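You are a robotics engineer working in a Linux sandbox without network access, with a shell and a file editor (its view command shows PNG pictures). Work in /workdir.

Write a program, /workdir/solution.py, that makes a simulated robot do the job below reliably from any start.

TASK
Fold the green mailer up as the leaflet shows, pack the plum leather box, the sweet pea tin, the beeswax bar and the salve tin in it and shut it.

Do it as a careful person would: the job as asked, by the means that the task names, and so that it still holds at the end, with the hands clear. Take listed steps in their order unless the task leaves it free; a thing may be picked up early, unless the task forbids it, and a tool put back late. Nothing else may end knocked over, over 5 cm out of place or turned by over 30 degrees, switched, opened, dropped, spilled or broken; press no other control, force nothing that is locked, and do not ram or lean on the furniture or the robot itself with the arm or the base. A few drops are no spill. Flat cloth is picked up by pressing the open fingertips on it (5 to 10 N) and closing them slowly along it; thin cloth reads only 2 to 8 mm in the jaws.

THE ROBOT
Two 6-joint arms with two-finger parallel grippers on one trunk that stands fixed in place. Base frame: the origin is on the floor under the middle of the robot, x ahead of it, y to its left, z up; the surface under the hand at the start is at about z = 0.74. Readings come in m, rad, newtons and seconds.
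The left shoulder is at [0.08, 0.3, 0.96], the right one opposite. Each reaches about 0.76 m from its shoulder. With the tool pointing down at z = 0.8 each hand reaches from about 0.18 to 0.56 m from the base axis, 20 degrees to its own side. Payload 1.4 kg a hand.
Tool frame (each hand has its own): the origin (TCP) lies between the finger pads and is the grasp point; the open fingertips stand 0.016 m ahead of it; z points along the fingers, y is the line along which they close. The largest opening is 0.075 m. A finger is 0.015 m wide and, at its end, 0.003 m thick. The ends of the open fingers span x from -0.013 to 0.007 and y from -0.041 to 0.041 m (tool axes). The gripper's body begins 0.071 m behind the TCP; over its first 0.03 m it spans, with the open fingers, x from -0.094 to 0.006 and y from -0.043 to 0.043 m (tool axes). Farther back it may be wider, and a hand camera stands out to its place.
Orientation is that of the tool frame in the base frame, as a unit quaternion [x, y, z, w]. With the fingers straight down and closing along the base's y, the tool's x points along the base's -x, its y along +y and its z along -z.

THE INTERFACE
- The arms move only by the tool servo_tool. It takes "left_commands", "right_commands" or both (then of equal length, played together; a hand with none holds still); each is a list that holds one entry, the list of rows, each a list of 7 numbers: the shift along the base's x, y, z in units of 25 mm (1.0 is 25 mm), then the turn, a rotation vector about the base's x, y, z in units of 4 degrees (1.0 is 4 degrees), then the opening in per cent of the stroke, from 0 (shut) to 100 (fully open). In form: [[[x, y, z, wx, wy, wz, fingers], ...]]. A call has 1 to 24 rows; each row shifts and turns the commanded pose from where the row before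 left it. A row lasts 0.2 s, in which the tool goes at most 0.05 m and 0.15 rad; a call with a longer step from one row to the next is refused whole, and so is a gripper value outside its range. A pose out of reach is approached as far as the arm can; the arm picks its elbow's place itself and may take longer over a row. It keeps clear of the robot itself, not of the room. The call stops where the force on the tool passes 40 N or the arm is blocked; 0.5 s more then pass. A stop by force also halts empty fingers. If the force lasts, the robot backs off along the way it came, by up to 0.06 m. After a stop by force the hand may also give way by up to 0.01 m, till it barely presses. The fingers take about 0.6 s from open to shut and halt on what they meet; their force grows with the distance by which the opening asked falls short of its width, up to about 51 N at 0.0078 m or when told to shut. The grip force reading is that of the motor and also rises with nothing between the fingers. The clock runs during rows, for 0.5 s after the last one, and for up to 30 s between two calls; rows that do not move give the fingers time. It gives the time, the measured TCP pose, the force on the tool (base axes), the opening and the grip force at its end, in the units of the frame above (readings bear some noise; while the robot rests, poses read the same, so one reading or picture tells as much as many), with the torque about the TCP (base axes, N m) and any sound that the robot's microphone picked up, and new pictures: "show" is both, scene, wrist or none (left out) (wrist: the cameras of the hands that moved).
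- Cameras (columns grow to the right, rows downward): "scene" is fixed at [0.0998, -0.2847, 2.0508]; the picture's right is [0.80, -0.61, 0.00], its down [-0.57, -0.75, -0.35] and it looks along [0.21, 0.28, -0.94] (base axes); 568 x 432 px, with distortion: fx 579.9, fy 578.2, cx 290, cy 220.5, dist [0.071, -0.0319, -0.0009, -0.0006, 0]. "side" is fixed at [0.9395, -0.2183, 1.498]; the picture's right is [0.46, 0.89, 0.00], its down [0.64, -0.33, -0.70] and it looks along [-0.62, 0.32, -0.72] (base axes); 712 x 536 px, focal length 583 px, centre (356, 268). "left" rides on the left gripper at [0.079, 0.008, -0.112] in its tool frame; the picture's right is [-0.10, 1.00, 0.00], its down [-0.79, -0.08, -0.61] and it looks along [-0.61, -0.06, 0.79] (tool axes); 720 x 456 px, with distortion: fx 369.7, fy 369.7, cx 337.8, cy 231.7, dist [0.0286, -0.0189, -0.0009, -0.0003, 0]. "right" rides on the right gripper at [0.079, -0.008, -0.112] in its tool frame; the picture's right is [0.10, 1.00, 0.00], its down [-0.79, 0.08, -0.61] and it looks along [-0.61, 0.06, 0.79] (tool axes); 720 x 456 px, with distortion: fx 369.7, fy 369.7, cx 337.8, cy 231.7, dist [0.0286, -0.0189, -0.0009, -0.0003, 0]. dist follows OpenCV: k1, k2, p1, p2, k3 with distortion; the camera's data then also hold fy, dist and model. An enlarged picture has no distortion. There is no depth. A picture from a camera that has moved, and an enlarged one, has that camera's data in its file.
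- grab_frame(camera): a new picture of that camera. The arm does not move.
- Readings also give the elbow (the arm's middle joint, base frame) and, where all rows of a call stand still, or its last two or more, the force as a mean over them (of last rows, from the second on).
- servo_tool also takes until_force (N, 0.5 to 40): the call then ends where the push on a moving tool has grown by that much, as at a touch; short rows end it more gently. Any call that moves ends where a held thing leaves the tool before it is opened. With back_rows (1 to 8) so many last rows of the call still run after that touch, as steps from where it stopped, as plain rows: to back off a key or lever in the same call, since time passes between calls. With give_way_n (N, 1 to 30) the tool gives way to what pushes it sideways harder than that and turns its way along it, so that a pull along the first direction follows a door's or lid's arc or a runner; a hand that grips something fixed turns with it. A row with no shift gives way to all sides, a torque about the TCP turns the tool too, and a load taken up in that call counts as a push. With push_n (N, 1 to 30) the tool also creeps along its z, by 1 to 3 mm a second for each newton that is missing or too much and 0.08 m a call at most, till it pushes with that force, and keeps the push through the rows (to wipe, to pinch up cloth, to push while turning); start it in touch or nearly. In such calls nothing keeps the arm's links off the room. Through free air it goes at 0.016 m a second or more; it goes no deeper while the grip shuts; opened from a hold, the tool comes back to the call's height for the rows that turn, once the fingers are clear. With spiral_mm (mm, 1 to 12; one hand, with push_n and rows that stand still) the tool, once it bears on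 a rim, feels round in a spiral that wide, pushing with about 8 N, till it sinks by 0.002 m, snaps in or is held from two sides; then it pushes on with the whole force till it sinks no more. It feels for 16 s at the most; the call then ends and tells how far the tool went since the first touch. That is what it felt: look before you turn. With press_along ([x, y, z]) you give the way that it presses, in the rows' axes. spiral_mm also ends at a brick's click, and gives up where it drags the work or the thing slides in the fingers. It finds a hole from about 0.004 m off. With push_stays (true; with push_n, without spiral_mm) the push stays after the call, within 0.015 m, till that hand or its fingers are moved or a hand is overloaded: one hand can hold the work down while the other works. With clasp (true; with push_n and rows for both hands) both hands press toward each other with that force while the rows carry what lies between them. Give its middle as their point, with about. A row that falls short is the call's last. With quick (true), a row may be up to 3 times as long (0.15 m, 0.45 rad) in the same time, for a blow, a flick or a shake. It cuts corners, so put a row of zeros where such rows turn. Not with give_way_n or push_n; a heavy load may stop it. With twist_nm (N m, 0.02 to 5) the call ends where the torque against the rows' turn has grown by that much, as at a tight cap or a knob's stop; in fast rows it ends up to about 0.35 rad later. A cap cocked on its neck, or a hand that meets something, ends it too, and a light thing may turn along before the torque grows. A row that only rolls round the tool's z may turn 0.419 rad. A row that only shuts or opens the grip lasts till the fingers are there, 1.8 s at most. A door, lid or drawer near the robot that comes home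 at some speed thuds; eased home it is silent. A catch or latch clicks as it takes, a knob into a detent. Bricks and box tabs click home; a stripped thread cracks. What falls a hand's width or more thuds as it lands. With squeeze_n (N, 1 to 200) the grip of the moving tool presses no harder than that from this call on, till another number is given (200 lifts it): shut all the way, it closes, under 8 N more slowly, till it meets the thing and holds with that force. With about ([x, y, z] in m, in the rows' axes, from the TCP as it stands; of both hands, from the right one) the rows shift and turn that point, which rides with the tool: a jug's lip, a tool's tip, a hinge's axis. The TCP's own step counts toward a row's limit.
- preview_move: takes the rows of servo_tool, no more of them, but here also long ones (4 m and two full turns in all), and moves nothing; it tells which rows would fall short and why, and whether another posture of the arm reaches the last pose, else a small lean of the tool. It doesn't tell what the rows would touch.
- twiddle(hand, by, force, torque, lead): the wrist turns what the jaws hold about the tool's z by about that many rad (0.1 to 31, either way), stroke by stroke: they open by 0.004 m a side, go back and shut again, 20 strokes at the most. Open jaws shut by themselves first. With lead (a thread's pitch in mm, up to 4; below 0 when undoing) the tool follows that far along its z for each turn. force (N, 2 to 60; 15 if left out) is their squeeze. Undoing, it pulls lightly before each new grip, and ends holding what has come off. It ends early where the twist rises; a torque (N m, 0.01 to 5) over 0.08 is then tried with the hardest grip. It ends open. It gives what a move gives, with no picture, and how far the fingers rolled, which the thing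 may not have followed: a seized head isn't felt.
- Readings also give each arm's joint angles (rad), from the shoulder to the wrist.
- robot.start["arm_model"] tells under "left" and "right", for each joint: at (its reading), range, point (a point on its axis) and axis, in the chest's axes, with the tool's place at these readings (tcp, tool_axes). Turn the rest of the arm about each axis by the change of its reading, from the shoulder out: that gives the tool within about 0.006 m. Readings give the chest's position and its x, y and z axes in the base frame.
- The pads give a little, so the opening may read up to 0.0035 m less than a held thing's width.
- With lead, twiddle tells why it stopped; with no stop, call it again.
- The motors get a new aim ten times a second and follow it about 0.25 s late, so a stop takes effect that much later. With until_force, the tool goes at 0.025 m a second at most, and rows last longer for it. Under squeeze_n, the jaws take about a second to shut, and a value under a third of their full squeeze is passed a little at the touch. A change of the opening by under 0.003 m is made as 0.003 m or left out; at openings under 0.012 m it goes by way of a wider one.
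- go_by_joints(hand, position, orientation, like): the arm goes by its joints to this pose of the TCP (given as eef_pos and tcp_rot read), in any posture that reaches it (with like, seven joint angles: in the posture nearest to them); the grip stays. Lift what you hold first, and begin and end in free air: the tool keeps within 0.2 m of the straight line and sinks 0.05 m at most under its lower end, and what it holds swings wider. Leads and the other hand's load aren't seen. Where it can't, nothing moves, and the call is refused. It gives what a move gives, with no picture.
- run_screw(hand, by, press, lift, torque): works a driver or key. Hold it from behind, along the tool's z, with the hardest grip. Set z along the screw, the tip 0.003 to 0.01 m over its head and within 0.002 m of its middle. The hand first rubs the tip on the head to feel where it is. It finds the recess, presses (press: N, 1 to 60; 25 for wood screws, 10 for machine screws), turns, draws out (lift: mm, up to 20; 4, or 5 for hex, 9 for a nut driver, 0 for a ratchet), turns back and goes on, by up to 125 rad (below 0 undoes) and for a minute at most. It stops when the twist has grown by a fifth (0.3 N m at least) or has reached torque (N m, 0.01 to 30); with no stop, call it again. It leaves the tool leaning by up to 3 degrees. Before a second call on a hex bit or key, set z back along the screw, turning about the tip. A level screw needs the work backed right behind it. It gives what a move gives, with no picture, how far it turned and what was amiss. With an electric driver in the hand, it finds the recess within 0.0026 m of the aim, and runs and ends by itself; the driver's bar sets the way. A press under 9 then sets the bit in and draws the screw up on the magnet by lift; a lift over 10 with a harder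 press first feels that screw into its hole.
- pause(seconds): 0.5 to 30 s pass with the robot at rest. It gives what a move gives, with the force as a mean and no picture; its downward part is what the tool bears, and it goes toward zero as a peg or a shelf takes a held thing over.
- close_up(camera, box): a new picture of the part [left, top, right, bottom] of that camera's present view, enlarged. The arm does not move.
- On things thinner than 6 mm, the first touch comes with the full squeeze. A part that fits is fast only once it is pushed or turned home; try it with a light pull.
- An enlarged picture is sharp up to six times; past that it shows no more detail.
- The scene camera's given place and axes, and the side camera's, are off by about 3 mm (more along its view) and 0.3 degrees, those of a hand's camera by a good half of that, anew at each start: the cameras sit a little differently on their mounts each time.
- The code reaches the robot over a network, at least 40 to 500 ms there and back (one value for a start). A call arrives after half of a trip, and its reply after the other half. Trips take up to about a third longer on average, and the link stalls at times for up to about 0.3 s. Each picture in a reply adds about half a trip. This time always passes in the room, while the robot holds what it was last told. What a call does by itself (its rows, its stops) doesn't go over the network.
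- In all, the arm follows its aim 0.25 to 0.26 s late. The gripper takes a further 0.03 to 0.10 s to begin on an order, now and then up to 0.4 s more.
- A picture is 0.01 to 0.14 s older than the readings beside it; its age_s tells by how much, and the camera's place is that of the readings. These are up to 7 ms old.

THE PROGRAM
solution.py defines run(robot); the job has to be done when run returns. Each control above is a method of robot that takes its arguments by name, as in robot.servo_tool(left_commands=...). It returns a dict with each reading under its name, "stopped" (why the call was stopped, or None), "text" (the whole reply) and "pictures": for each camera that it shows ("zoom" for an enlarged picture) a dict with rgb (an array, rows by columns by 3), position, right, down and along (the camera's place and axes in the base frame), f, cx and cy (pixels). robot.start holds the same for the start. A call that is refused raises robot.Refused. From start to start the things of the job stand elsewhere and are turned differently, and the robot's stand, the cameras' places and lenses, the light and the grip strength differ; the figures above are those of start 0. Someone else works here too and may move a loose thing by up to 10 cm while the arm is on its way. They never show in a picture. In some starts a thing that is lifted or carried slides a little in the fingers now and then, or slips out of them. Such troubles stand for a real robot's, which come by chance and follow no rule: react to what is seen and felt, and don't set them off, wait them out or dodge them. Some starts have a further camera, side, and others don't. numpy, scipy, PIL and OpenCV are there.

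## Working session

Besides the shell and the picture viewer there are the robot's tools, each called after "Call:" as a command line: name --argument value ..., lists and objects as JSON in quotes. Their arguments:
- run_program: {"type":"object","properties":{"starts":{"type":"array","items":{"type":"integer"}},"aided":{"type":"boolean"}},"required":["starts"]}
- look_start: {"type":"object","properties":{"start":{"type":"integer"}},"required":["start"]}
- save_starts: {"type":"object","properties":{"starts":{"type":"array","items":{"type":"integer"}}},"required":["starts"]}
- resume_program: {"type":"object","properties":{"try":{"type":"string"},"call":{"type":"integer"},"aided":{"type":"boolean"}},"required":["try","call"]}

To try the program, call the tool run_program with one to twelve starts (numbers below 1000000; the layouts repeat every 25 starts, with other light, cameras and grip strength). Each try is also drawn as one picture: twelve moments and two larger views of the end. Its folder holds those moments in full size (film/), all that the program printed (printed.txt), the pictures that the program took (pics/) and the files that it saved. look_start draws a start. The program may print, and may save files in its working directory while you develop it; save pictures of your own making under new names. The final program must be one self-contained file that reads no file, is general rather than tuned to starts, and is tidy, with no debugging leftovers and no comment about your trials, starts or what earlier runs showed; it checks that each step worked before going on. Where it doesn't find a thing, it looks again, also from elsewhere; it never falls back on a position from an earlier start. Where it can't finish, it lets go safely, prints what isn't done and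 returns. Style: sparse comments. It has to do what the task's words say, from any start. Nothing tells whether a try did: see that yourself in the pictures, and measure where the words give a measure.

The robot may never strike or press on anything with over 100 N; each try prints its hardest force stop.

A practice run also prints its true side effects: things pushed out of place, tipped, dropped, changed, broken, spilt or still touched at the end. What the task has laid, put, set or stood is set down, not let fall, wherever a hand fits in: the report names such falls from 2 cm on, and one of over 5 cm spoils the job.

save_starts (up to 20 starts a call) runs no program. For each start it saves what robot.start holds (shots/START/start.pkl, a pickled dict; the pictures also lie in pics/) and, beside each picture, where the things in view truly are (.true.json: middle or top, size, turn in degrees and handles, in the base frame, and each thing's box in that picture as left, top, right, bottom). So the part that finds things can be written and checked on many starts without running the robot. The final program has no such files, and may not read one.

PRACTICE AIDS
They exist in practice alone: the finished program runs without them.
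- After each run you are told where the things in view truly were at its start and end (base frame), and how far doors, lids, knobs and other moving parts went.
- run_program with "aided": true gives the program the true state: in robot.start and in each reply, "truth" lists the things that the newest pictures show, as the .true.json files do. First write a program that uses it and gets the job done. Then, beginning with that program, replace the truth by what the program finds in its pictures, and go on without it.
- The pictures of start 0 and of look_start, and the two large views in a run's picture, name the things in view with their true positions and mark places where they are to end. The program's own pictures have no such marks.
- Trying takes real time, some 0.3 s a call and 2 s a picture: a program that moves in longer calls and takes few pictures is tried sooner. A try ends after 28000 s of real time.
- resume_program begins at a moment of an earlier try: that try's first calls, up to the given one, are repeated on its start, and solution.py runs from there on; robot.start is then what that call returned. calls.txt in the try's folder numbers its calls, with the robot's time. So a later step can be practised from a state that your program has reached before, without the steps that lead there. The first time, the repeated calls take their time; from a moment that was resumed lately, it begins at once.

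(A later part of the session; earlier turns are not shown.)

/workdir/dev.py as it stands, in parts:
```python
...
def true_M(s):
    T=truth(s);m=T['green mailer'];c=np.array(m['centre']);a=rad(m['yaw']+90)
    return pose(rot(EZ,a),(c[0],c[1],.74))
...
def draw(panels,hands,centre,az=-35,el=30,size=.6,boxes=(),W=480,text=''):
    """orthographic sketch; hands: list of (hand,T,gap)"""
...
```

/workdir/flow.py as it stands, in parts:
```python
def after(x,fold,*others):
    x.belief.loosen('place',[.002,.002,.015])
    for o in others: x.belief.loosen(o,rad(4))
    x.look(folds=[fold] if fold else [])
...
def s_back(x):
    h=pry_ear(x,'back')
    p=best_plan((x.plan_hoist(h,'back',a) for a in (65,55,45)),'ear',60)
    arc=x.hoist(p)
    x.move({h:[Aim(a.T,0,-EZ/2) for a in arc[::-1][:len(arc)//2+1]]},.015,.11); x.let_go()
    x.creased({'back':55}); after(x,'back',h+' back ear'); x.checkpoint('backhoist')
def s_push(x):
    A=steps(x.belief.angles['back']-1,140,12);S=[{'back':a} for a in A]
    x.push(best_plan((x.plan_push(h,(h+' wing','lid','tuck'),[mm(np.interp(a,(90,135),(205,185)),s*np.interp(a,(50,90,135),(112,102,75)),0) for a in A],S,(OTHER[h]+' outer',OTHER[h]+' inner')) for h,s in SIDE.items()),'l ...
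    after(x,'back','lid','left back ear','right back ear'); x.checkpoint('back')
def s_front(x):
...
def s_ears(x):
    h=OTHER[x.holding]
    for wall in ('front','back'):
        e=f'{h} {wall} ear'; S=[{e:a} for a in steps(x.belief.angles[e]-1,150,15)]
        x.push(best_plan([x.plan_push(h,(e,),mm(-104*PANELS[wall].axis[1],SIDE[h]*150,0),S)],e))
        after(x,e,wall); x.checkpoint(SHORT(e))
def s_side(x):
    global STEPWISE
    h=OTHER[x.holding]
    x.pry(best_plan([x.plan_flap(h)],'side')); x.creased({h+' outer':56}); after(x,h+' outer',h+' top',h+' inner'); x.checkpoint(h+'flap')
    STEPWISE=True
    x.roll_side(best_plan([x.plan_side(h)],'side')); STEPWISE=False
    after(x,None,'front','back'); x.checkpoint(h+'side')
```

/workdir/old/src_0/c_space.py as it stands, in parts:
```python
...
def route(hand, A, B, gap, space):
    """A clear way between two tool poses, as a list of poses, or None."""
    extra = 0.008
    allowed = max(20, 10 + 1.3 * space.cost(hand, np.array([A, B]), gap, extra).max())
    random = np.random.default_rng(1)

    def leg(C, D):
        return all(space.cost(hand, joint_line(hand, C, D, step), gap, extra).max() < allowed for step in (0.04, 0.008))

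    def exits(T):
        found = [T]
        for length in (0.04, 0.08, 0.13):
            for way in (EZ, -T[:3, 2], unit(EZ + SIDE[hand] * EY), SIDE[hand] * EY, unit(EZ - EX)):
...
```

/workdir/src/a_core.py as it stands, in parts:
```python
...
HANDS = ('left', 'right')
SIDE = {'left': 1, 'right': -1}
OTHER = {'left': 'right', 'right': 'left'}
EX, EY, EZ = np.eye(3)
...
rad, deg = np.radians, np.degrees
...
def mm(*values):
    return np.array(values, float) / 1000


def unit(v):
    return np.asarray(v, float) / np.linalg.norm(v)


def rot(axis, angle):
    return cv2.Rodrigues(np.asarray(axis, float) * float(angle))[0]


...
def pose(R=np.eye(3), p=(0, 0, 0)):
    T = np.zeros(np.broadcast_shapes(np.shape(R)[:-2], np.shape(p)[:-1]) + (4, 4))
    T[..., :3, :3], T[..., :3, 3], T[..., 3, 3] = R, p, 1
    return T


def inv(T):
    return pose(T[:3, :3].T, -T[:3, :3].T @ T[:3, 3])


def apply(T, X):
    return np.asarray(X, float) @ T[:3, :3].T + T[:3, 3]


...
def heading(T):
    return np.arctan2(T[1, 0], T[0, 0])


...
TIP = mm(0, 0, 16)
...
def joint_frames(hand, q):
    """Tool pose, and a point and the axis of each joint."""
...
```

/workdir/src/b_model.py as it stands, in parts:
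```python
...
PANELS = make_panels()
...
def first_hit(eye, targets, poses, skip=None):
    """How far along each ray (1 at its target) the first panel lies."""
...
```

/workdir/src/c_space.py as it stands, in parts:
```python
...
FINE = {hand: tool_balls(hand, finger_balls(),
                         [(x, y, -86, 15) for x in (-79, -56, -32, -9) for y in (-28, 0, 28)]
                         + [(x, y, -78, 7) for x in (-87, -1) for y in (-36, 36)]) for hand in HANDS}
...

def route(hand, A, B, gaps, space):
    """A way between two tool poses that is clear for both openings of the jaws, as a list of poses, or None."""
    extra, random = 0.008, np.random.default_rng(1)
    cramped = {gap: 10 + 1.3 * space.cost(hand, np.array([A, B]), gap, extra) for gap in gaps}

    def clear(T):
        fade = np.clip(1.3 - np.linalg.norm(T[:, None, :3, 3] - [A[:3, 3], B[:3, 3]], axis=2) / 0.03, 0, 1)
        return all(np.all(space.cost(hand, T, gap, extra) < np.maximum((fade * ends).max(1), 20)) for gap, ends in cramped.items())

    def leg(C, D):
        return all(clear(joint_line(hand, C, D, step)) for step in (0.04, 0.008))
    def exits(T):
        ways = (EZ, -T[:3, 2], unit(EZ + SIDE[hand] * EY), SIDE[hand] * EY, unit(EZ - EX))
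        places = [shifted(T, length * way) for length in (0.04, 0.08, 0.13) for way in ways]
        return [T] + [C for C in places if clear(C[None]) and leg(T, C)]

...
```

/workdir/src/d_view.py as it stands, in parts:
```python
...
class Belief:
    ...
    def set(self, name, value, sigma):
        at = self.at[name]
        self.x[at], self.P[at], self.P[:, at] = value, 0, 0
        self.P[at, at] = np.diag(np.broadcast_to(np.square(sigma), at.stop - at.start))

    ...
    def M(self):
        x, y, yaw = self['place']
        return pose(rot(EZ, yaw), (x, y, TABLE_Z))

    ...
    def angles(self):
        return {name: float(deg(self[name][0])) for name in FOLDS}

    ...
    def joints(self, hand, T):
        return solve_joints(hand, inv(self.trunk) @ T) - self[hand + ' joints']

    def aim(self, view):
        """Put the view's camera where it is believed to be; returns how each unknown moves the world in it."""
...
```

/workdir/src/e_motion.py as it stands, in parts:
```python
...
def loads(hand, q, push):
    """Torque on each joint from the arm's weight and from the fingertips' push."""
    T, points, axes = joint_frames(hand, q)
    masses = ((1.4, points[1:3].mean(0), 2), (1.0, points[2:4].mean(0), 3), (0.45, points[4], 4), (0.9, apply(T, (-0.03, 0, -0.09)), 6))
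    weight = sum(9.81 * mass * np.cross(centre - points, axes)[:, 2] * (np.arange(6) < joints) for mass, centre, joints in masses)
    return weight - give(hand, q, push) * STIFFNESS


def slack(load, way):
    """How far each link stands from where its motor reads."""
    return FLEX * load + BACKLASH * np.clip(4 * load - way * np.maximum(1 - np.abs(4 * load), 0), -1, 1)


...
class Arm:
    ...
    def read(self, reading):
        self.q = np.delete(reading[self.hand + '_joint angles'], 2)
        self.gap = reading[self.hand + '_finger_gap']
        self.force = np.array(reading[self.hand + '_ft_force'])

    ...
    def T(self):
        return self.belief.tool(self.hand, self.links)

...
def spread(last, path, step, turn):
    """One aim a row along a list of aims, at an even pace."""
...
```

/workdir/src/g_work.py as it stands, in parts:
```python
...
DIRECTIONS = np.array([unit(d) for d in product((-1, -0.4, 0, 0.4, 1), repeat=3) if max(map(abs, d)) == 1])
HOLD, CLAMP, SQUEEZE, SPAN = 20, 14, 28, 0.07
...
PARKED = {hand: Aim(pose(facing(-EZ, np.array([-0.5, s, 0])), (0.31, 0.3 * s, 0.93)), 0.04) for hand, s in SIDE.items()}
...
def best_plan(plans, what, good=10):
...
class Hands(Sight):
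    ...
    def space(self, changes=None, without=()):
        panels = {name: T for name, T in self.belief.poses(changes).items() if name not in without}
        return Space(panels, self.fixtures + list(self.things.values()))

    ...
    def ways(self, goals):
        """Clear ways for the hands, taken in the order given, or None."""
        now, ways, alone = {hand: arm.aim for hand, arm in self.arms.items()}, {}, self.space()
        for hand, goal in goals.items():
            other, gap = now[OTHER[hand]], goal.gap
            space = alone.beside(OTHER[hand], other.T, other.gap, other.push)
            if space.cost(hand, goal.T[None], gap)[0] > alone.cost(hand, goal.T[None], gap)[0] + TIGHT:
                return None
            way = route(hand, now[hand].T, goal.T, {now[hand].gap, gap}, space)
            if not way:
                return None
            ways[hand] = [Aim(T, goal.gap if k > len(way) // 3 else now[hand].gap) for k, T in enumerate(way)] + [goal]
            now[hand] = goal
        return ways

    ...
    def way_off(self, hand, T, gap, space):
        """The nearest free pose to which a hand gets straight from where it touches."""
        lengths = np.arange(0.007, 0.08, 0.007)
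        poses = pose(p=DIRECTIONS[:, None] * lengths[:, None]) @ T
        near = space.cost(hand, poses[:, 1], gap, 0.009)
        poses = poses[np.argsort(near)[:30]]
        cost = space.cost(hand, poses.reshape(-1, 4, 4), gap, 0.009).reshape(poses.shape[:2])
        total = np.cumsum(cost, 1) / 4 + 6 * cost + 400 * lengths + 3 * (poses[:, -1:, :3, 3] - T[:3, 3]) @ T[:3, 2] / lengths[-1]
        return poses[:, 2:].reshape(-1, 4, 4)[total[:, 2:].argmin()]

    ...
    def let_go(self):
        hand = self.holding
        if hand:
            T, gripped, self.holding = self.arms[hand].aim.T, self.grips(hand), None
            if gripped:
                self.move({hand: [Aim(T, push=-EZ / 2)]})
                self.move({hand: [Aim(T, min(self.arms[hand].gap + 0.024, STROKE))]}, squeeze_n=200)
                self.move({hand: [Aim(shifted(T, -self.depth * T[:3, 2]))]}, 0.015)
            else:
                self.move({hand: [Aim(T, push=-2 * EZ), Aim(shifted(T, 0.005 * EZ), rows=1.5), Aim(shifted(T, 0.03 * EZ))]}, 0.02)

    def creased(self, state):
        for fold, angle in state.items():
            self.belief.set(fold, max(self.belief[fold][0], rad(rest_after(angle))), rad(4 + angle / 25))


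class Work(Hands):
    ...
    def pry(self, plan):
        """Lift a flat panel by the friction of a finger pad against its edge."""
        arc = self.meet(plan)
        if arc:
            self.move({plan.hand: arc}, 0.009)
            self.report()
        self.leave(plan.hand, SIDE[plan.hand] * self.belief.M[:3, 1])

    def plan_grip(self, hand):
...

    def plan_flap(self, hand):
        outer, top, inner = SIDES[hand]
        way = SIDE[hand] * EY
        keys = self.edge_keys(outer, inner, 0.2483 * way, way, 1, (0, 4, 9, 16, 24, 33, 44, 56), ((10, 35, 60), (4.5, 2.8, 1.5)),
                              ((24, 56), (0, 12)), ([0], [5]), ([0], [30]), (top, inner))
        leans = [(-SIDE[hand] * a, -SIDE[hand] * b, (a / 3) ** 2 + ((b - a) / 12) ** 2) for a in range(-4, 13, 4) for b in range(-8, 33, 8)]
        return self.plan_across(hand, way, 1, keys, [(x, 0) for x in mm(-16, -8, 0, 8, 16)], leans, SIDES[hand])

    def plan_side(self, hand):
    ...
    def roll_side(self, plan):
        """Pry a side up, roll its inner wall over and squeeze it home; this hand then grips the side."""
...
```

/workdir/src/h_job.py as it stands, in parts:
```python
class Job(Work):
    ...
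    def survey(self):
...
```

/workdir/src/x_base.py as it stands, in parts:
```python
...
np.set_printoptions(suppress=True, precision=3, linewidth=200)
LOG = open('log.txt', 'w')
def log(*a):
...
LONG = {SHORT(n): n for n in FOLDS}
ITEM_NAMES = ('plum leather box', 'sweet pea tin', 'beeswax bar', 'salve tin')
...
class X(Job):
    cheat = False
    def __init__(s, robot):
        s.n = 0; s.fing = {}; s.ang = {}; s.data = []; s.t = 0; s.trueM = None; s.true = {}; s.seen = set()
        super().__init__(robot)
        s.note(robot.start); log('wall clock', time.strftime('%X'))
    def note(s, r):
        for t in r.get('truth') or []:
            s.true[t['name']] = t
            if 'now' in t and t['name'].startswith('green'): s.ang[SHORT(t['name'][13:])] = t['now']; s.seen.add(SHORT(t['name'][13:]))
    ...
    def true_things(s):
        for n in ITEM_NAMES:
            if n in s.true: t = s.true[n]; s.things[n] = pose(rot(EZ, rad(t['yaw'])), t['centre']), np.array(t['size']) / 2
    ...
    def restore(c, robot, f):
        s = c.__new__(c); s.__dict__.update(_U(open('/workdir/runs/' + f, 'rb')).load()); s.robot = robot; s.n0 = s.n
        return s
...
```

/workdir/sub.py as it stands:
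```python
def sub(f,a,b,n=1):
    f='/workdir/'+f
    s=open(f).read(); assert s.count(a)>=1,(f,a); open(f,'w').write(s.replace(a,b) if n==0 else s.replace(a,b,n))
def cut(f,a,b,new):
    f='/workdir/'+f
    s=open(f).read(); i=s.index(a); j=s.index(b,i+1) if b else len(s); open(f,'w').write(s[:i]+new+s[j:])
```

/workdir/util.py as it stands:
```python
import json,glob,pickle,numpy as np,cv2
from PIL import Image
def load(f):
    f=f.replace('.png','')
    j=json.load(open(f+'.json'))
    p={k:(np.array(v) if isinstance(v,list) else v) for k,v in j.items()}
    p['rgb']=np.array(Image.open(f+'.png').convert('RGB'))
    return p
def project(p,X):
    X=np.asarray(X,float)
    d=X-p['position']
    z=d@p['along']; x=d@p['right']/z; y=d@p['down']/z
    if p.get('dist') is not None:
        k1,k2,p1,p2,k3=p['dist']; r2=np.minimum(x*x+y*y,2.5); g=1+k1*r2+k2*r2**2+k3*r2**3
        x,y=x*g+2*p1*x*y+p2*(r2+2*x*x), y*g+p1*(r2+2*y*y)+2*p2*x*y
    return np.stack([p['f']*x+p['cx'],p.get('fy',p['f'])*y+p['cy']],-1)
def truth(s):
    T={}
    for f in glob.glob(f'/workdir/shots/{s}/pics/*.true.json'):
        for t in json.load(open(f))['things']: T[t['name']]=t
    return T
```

View /workdir/pics/a.png

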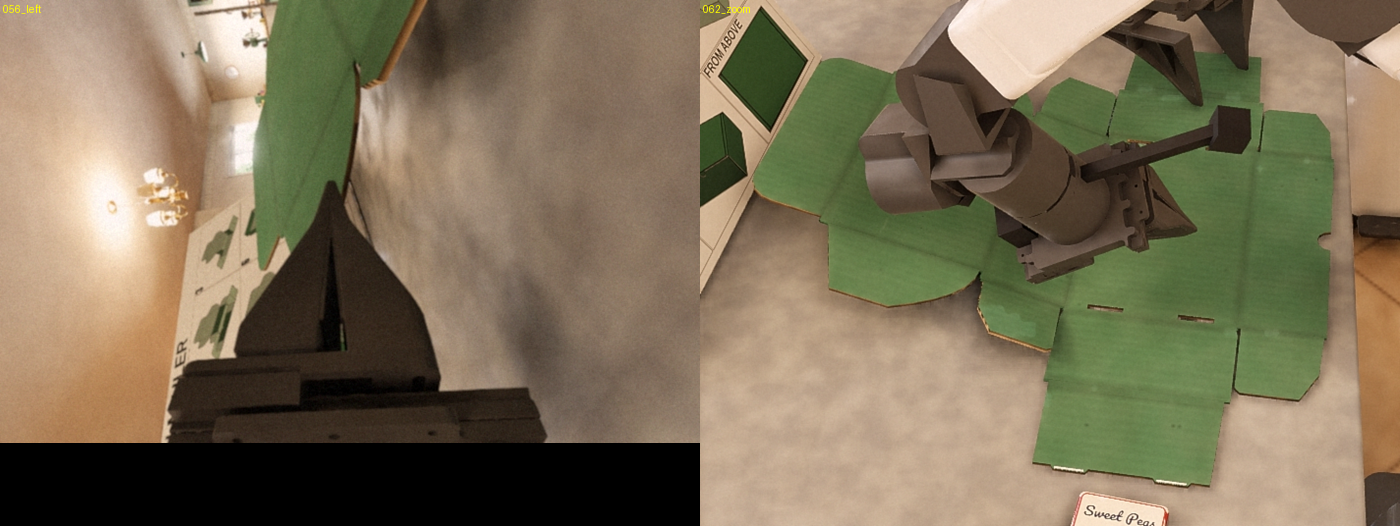

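```bash
cd /workdir; cat t5.py t8.py | head -60; cat sub.py
python3 - <<'E'
from sub import *
sub('src/g_work.py',"""        near = space.cost(hand, poses[:, 1], gap, 0.009)
        poses = poses[np.argsort(near)[:30]]
        cost = space.cost(hand, poses.reshape(-1, 4, 4), gap, 0.009).reshape(poses.shape[:2])
        total = np.cumsum(cost, 1) / 4""","""        ahead = np.min([first_hit(p, p + DIRECTIONS, space.panels) for p in apply(T, FINE[hand][0][:32])], 0)
        best = np.argsort(space.cost(hand, poses[:, 1], gap, 0.009) + 1e4 * (ahead < 0.03))[:36]
        poses = poses[best]
        cost = space.cost(hand, poses.reshape(-1, 4, 4), gap, 0.009).reshape(poses.shape[:2]) + 1e4 * (ahead[best, None] < lengths)
        total = np.cumsum(cost, 1) / 4""")
E
```

```text
from dev import *
class Fake:
    def __init__(s,st): s.start=pickle.load(open(f'shots/{st}/start.pkl','rb'))
def job(st):
    w=Job(Fake(st));M=true_M(st);w.belief.set('place',(*M[:2,3],heading(M)),.001)
    w.fixtures = [(M @ pose(rot(EY, rad(27)), (0.335, 0, 0)) @ pose(p=(0.1, 0, 0.1)), mm(100, 500, 260)),(M @ pose(p=(0.1, -0.65, 0)), mm(400, 200, 150))]
    for n,t in truth(st).items():
        if n in ('plum leather box', 'sweet pea tin', 'beeswax bar', 'salve tin'): w.things[n]=pose(rot(EZ, rad(t['yaw'])), t['centre']), np.array(t['size']) / 2
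    return w
if __name__=='__main__':
  ims=[]
  for st in range(25):
    w=job(st);M=w.belief.M;row=[];t=time.time()
    for h,s in SIDE.items():
        a=w.plan_pry('back',h,h+' wing',[mm(x,s*155.2,0) for x in (200,214,228)],s*EY,35,.012)
        row.append(a and (round(a[0]),round(deg(np.arccos(-a[2][0][2,2]))),(apply(inv(M),a[4][:3,3])*1000).round().astype(int).tolist()))
    print(st,M[:2,3],round(deg(heading(M))),row,round(time.time()-t,1))
    if st in (0,8,20):
        for L in ((30, (0, -14), 0.13, 0.08), (85, (-12, 0), 0.08, 0.03), (100, (14, 14), 0.09, 0.05)):
            A={h:w.lookout(h,*L) for h in HANDS};print('   ',[deg(solve_joints(h,A[h].T)).round() for h in HANDS])
            ims.append(draw(w.belief.poses(),[(h,A[h].T,.07) for h in HANDS],M[:3,3]+.1*EZ,az=180,el=60,size=.9))
  grid(ims,3)
from t5 import *
import dev
dev.log=lambda *a:None
def mk(x,y,yaw,**ang):
    w=job(16); w.things={}; w.fixtures=[]; w.belief.set('place',(x,y,rad(yaw)),.001); put(w,**ang); return w
def put(w,**ang):
    for k,v in ang.items(): w.belief.set(k.replace('_',' '),rad(v),.01)
def ear(w,h,wall,top=150):
    e=f'{h} {wall} ear'; S=[{e:a} for a in steps(w.belief.angles[e]-1,top,15)]
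    return w.plan_push(h,(e,),mm(-104*PANELS[wall].axis[1],SIDE[h]*150,0),S)
def back(w,h,sp,top=141):
    s=SIDE[h];A=steps(22,top,12);S=[{'back':a} for a in A]
    return w.plan_push(h,(h+' wing','lid','tuck'),[mm(sp[0]+(170-sp[0])*k,s*(sp[1]-30*k),0) for k in np.interp(A,(60,120),(0,1))],S,(OTHER[h]+' outer',OTHER[h]+' inner'))
C=lambda p:p and round(p.cost)
if __name__=='__main__':
  for P in ((.42,0,0),(.45,0,0),(.39,0,0),(.42,0,15),(.42,0,-15),(.42,.06,0),(.42,-.06,0)):
    w=mk(*P,back=24); t=time.time()
    p=w.plan_front('right'); print('==',P,'front',C(p),p and (apply(inv(w.belief.M),p.hold[:3,3])*1000).round(),p and (apply(inv(w.belief.M),p.path[0].T[:3,3])*1000).round(),end=' ')
    put(w,front=48)
    print('back',[C(back(w,'right',sp)) for sp in ((200,112),(170,110))])
    for dev.FLIP in (1,-1):
     for y,lean in ((60,16),(75,28)):
      w=mk(*P,back=82,front=48)
      p=w.plan_grip('right',y,lean); row=[C(p)]
      if p:
        w.arms['right'].aim=Aim(p.path[-1].T,0,-14*EZ); w.holding='right'; put(w,front=90); row.append(p.path[-1].T[:3,0].round(1))
        for wall in ('front','back'):
            row.append(C(ear(w,'left',wall))); w.belief.set(f'left {wall} ear',rad(80),.01)
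        row.append(C(w.plan_side('left')))
      print('    ',y,lean,row)
def sub(f,a,b,n=1):
    f='/workdir/'+f
    s=open(f).read(); assert s.count(a)>=1,(f,a); open(f,'w').write(s.replace(a,b) if n==0 else s.replace(a,b,n))
def cut(f,a,b,new):
    f='/workdir/'+f
    s=open(f).read(); i=s.index(a); j=s.index(b,i+1) if b else len(s); open(f,'w').write(s[:i]+new+s[j:])
```

```bash
cd /workdir; cat dev.py | head -50; cat mk.sh
```

```text
import sys,glob,pickle,json,time
from util import load,truth,Image
for _f in sorted(glob.glob('/workdir/src/[a-w]_*.py')):
    exec(compile(open(_f).read(),_f,'exec'))
log=print
np.set_printoptions(suppress=True,precision=3,linewidth=200)
def true_M(s):
    T=truth(s);m=T['green mailer'];c=np.array(m['centre']);a=rad(m['yaw']+90)
    return pose(rot(EZ,a),(c[0],c[1],.74))
def grid(ims,cols,w=None,out='/workdir/pics/a.png'):
    w=w or ims[0].shape[1];h=int(w*ims[0].shape[0]/ims[0].shape[1])
    ims=[cv2.resize(i,(w,h),interpolation=cv2.INTER_AREA) for i in ims]
    while len(ims)%cols: ims.append(ims[0]*0)
    Image.fromarray(np.vstack([np.hstack(ims[i:i+cols]) for i in range(0,len(ims),cols)])).save(out)
def draw(panels,hands,centre,az=-35,el=30,size=.6,boxes=(),W=480,text=''):
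    """orthographic sketch; hands: list of (hand,T,gap)"""
    f=np.array([np.cos(rad(el))*np.cos(rad(az)),np.cos(rad(el))*np.sin(rad(az)),-np.sin(rad(el))]);r=unit(np.cross(f,EZ));d=np.cross(f,r)
    P=lambda X:np.round(np.c_[(X-centre)@r,(X-centre)@d]*W/size+(W/2,W*.45)).astype(np.int32)
    im=np.full((W*3//4,W,3),235,np.uint8);items=[]
    for n,T in panels.items():
        X=apply(T,np.c_[PANELS[n].rings[0],np.zeros(len(PANELS[n].rings[0]))]);items.append(((X.mean(0)-centre)@f+(1 if X[:,2].max()<.745 else 0),'p',X,abs(T[:3,2]@unit([.3,.5,.8]))))
    for T,h in list(boxes)+STAND[:1]:
        C=apply(T,np.array([[a,b,c] for a in(-1,1) for b in(-1,1) for c in(-1,1)])*h);items.append((-9,'b',C,0))
    for h,T,g in hands:
        X,rr=body(h,solve_joints(h,T),g,FINE)
        for x,a in zip(X[0],rr): items.append(((x-centre)@f,'s',x[None],(a,h)))
    for _,k,X,e in sorted(items,key=lambda i:-i[0]):
        if k=='p': cv2.fillPoly(im,[P(X)],(40,int(110+90*e),60));cv2.polylines(im,[P(X)],True,(0,60,0),1)
        elif k=='b':
            U=P(X)
            for i in range(8):
                for j in (1,2,4):
                    if not i&j: cv2.line(im,tuple(U[i]),tuple(U[i|j]),(120,120,120),1)
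        else:
            cv2.circle(im,tuple(P(X)[0]),max(1,int(e[0]*W/size)),(200,120,110) if e[1]=='left' else (110,130,210),-1);cv2.circle(im,tuple(P(X)[0]),max(1,int(e[0]*W/size)),(60,60,60),1)
    cv2.putText(im,text,(4,14),0,.45,(0,0,0))
    return im
def overlay(v,poses,marks=True):
    im=np.clip(255*(v.rgb/255)**.75,0,255).astype(np.uint8).copy()
    im[v.hidden>0,2]=170
    for name,p in PANELS.items():
        X=apply(poses[name],np.c_[p.rings[0],np.full(len(p.rings[0]),CARD*(apply(inv(poses[name]),v.T[:3,3])[2]>0))])
        if v.depth(X).min()>.01 and not marks: cv2.polylines(im,[np.round(v.project(X)*16).astype(np.int32)],True,(255,255,0),1,cv2.LINE_AA,4)
    if marks:
      for name,sp,uv,n in v.edges(poses,PANELS):
        if not len(sp): continue
        off=v.green_ends(uv,n,np.full(len(uv),4.))
        for u,o in zip(uv,off): cv2.circle(im,tuple(np.round(u).astype(int)),1,(255,255,0) if abs(o)<2 else (255,0,0),-1)
    return im
def start_views(s):
#!/bin/bash
cd /workdir; cat src/[a-w]_*.py src/x_base.py $@ > solution.py; python3 -m py_compile solution.py
```

```bash
cd /workdir; cat > dry.py <<'E'
"""kinematic dry run of flow.py steps"""
import sys,glob,pickle,json,time,io
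from util import load,truth,Image
for _f in sorted(glob.glob('/workdir/src/[a-w]_*.py')): exec(compile(open(_f).read(),_f,'exec'))
exec(compile(open('/workdir/src/x_base.py').read().replace("open('log.txt', 'w')","sys.stdout"),'x_base','exec'))
exec(compile(open('/workdir/flow.py').read(),'flow.py','exec'))
_d=open('/workdir/dev.py').read(); exec(_d[_d.index('def true_M'):])
VERB=[0]
def log(*a):
    if VERB[0]: print(*a)
class Fake:
    def __init__(s,st): s.start=pickle.load(open(f'/workdir/shots/{st}/start.pkl','rb'))
class Dry(X):
    def move(s,paths,step=.025,turn=.11,rest=0,**k):
        P={h:spread(s.arms[h].aim,p,step,turn) for h,p in paths.items()}
        s.t+=.2*(np.ceil(max(l for l,_ in P.values()))+rest+1)+.8
        for h,(l,at) in P.items():
            a=s.arms[h]; a.aim=at(1); a.q=a.path=a.wanted=s.belief.joints(h,a.aim.T); a.sent=joint_frames(h,a.q)[0]; a.gap=a.aim.gap or (.06 if k.get('squeeze_n')==SQUEEZE else .003)
    def look(s,cameras=None,folds=()):
        s.t+=.4; return {n:np.array([50.,50.]) for n in PANELS}
    def report(s): pass
    def settle(s,*a,**k): pass
    def checkpoint(s,n): log('CK',n,round(s.t)); s.done=n
def mk(st=None,P=None,**ang):
    w=Dry(Fake(16 if st is None else st)); M=true_M(st) if P is None else pose(rot(EZ,rad(P[2])),(P[0],P[1],.74))
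    w.belief.set('place',(*M[:2,3],heading(M)),.001); w.done=''
    if st is not None:
        M0=true_M(st)
        w.fixtures=[(M0@pose(rot(EY,rad(27)),(0.335,0,0))@pose(p=(0.1,0,0.1)),mm(100,500,260)),(M0@pose(p=(0.1,-0.65,0)),mm(400,200,150))]
        for n,t in truth(st).items():
            if n in ITEM_NAMES: w.things[n]=pose(rot(EZ,rad(t['yaw'])),t['centre']),np.array(t['size'])/2
    w.move({h:[PARKED[h]] for h in HANDS}); put(w,**ang); return w
def put(w,**ang):
    for k,v in ang.items(): w.belief.set(LONG.get(k,k),rad(v),.01)
def ck(f):
    w=Dry.restore(None,f); w.done=''; return w
def pic(w,views=((180,50),(-90,25),(-35,30)),hands=None,state=None,size=.7,text=''):
    H=hands or [(h,a.aim.T,a.aim.gap) for h,a in w.arms.items()]
    return [draw(w.belief.poses(state),H,w.M[:3,3]+.08*EZ,az=az+deg(heading(w.M)),el=el,size=size,boxes=list(w.things.values()),text=text) for az,el in views]
def attempt(w,*fs):
    try:
        for f in fs: f(w)
        return 'ok'
    except Failure as e: return f'FAIL after {w.done}: {e}'
E
cat > t9.py <<'E'
from dry import *
VERB[0]=1
for st in (16,2,22):
    w=ck(f'027_start{st}/ck_backhoist.pkl')
    op=Dry.push
    def push(s,p,*a):
        print('entry',(apply(inv(s.M),apply(p.entry.T,TIP))*1000).round(),'first',(apply(inv(s.M),apply(p.path[0].T,TIP))*1000).round(),p.entry.T[:3,2]); op(s,p,*a)
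    Dry.push=push
    print(st,attempt(w,s_push)); Dry.push=op
E
time python3 t9.py
```

```text
   steer left 101.1492628617271
   plan right 23 0 20.2 [-22. 194.  18.]
entry [ 215. -141.   53.] first [ 200. -112.   41.] [ 0.164  0.979 -0.122]
16 FAIL after : there is no clear way for the hands
   plan left 35 1 20.1 [ -22. -194.   18.]
   plan right 59 0 20.1 [-22. 194.  18.]
entry [207. 131.  47.] first [201. 112.  40.] [ 0.156 -0.975 -0.16 ]
CK back 83
2 ok
   plan left 55 0 20.1 [ -22. -194.   18.]
   plan right 27 0 20.1 [-22. 194.  18.]
entry [ 236. -128.   58.] first [ 200. -112.   43.] [ 0.161  0.983 -0.082]
CK back 92
22 ok
real	0m9.922s
user	0m14.394s
sys	0m0.504s
```

```bash
cd /workdir; python3 - <<'E'
from sub import *
sub('src/c_space.py','''def route(hand, A, B, gaps, space):''','''def route(hand, A, B, gaps, space, extra):''')
sub('src/c_space.py','''    extra, random = 0.008, np.random.default_rng(1)''','''    random = np.random.default_rng(1)''')
sub('src/c_space.py','''        ways = (EZ, -T[:3, 2], unit(EZ + SIDE[hand] * EY), SIDE[hand] * EY, unit(EZ - EX))''','''        ways = (EZ, -T[:3, 2], unit(EZ / 2 - T[:3, 2]), unit(EZ + SIDE[hand] * EY), SIDE[hand] * EY, unit(EZ - EX))''')
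sub('src/g_work.py','''            way = route(hand, now[hand].T, goal.T, {now[hand].gap, gap}, space)
''','''            way = next(filter(None, (route(hand, now[hand].T, goal.T, {now[hand].gap, gap}, space, extra) for extra in (0.008, 0.002))), None)
''')
E
time python3 t9.py
```

```text
   steer left 101.1492628617271
   plan right 23 0 20.2 [-22. 194.  18.]
entry [ 215. -141.   53.] first [ 200. -112.   41.] [ 0.164  0.979 -0.122]
CK back 81
16 ok
   plan left 35 1 20.1 [ -22. -194.   18.]
   plan right 59 0 20.1 [-22. 194.  18.]
entry [207. 131.  47.] first [201. 112.  40.] [ 0.156 -0.975 -0.16 ]
CK back 83
2 ok
   plan left 55 0 20.1 [ -22. -194.   18.]
   plan right 27 0 20.1 [-22. 194.  18.]
entry [ 236. -128.   58.] first [ 200. -112.   43.] [ 0.161  0.983 -0.082]
CK back 92
22 ok
real	0m8.007s
user	0m12.641s
sys	0m0.451s
```

```bash
cd /workdir; python3 - <<'E'
from sub import *
sub('src/g_work.py','''    def plan_flap(self, hand):''','''    def plan_flap(self, hand, force=4.5, tilt=5):''')
sub('src/g_work.py','''((10, 35, 60), (4.5, 2.8, 1.5)),
                              ((24, 56), (0, 12)), ([0], [5]), ([0], [30]), (top, inner))''','''((10, 35, 60), (force, 2.8, 1.5)),
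                              ((24, 56), (0, 12)), ([0], [tilt]), ([0], [60]), (top, inner))''')
sub('src/g_work.py','''        if arc:
            self.move({plan.hand: arc}, 0.009)
            self.report()
''','''        if arc and STEPWISE:
            for aim in arc:
                self.move({plan.hand: [aim]}, 0.009)
                self.report()
        elif arc:
            self.move({plan.hand: arc}, 0.009)
            self.report()
''')
cut('flow.py','def s_side(x):',None,'''def s_flap(x):
    global STEPWISE
    h=OTHER[x.holding]
    for k,v in enumerate(((4.5,5),(6,8),(6,3))):
        STEPWISE=k>0 or x.stepwise
        x.pry(best_plan([x.plan_flap(h,*v)],'side')); x.creased({h+' outer':56}); after(x,h+' outer',h+' top',h+' inner')
        if x.belief.angles[h+' outer']>12: break
    STEPWISE=False; x.checkpoint(h+'flap')
def s_side(x):
    global STEPWISE
    h=OTHER[x.holding]
    STEPWISE=True
    x.roll_side(best_plan([x.plan_side(h)],'side')); STEPWISE=False
    after(x,None,'front','back'); x.checkpoint(h+'side')
''')
sub('src/x_base.py','    cheat = False','    cheat = stepwise = False')
E
cat > t9.py <<'E'
from dry import *
VERB[0]=1
for st in (16,2,22):
    w=ck(f'027_start{st}/ck_backhoist.pkl')
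    print('=====',st,attempt(w,s_push,s_front,s_ears,s_flap,s_side,s_ears,s_flap,s_side))
E
time python3 t9.py
```

```text
   steer left 101.1492628617271
   plan right 23 0 20.2 [-22. 194.  18.]
CK back 81
   hoist left front 55 635 (1, 32)
   hoist right front 55 0 (-1, 48)
   across right 2 0.0 (((-0.088), 0), -1, (0, 0, 0.0))
   plan right 2 0 6.5 [-50.  32.  19.]
   miss [-1.9 -2.9 -4. ]
CK frontpry 101
   hoist right front 55 0 (-1, 48)
CK fronthoist 117
   grip left 0 4
CK grip 133
CK Rfe 144
CK Rbe 154
   across right 0 0.0 (((-0.016), 0), -1, (0, 0, 0.0))
   miss [-2.7 -2.2 -4.5]
CK rightflap 168
   across right 0 0.4 (((-0.016), 0), -1, (8, 8, 0.4444444444444444))
CK rightside 194
CK Lfe 208
CK Lbe 218
   across left 0 0.0 (((-0.008), 0), 1, (0, 0, 0.0))
   miss [-4.1 -1.1 -5.7]
CK leftflap 233
   across left 0 0.4 (((0.016), 0), 1, (-8, -8, 0.4444444444444444))
CK leftside 259
===== 16 ok
   plan left 35 1 20.1 [ -22. -194.   18.]
   plan right 59 0 20.1 [-22. 194.  18.]
CK back 83
   hoist left front 55 68 (-1, 24)
   hoist right front 55 0 (-1, 48)
   across right 0 0.0 (((-0.088), 0), -1, (0, 0, 0.0))
   plan right 0 0 6.5 [-50.  64.  19.]
   miss [-2.8 -1.7 -3.5]
CK frontpry 103
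   hoist right front 55 0 (-1, 48)
CK fronthoist 119
   grip left 0 4
CK grip 135
CK Rfe 147
CK Rbe 157
   across right 0 0.0 (((-0.016), 0), -1, (0, 0, 0.0))
   miss [-3.2 -0.6 -3.9]
CK rightflap 172
   across right 0 0.4 (((-0.016), 0), -1, (8, 8, 0.4444444444444444))
CK rightside 198
CK Lfe 212
CK Lbe 221
   across left 0 0.0 (((-0.008), 0), 1, (0, 0, 0.0))
   miss [-3.1  0.9 -4.3]
CK leftflap 237
   across left 0 0.4 (((0.016), 0), 1, (-8, -8, 0.4444444444444444))
CK leftside 263
===== 2 ok
   plan left 55 0 20.1 [ -22. -194.   18.]
   plan right 27 0 20.1 [-22. 194.  18.]
CK back 92
   hoist left front 55 0 (1, 48)
   hoist right front 55 29 (-1, 48)
   across left 0 0.0 (((0.088), 0), 1, (0, 0, 0.0))
   plan left 0 0 6.5 [-50. -32.  19.]
   across right 0 0.0 (((-0.088), 0), -1, (0, 0, 0.0))
   plan right 0 0 6.5 [-50.  64.  19.]
   miss [-3.2 -0.7 -3. ]
CK frontpry 111
   hoist right front 55 29 (-1, 48)
CK fronthoist 127
   grip left 0 4
CK grip 143
CK Rfe 155
CK Rbe 165
   across right 0 0.0 (((-0.016), 0), -1, (0, 0, 0.0))
   miss [-3.4  0.5 -4.1]
CK rightflap 180
   across right 0 0.4 (((-0.016), 0), -1, (8, 8, 0.4444444444444444))
CK rightside 206
CK Lfe 220
CK Lbe 229
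   across left 0 0.0 (((-0.008), 0), 1, (0, 0, 0.0))
   miss [-2.7  1.8 -4.3]
CK leftflap 244
   across left 0 0.4 (((0.008), 0), 1, (-8, -8, 0.4444444444444444))
CK leftside 270
===== 22 ok
real	0m33.916s
user	0m52.355s
sys	0m0.611s
```

```bash
cd /workdir; python3 - <<'E'
from sub import *
sub('dry.py',"a.q=a.path=a.wanted=s.belief.joints(h,a.aim.T);","a.path=s.belief.joints(h,a.aim.T); a.push=a.aim.push; a.q=a.wanted=a.path-slack(loads(h,a.path,a.push),a.way);")
E
cat > exp.py <<'E'
@guard
def run(robot):
    x=X(robot); x.true_things(); x.stepwise=abs(x.trueM[0,3]-.376)<.002
    x.survey(); x.checkpoint('survey')
    s_back(x); s_push(x)
    if x.belief.angles['back']<60: return
    s_front(x)
    for k in range(2):
        s_ears(x); s_flap(x); s_side(x)
        if x.ang[x.holding[0].upper()+'inner']+x.ang[x.holding[0].upper()+'top']<140: return
E
./mk.sh flow.py exp.py
```

```text
(no output)
```

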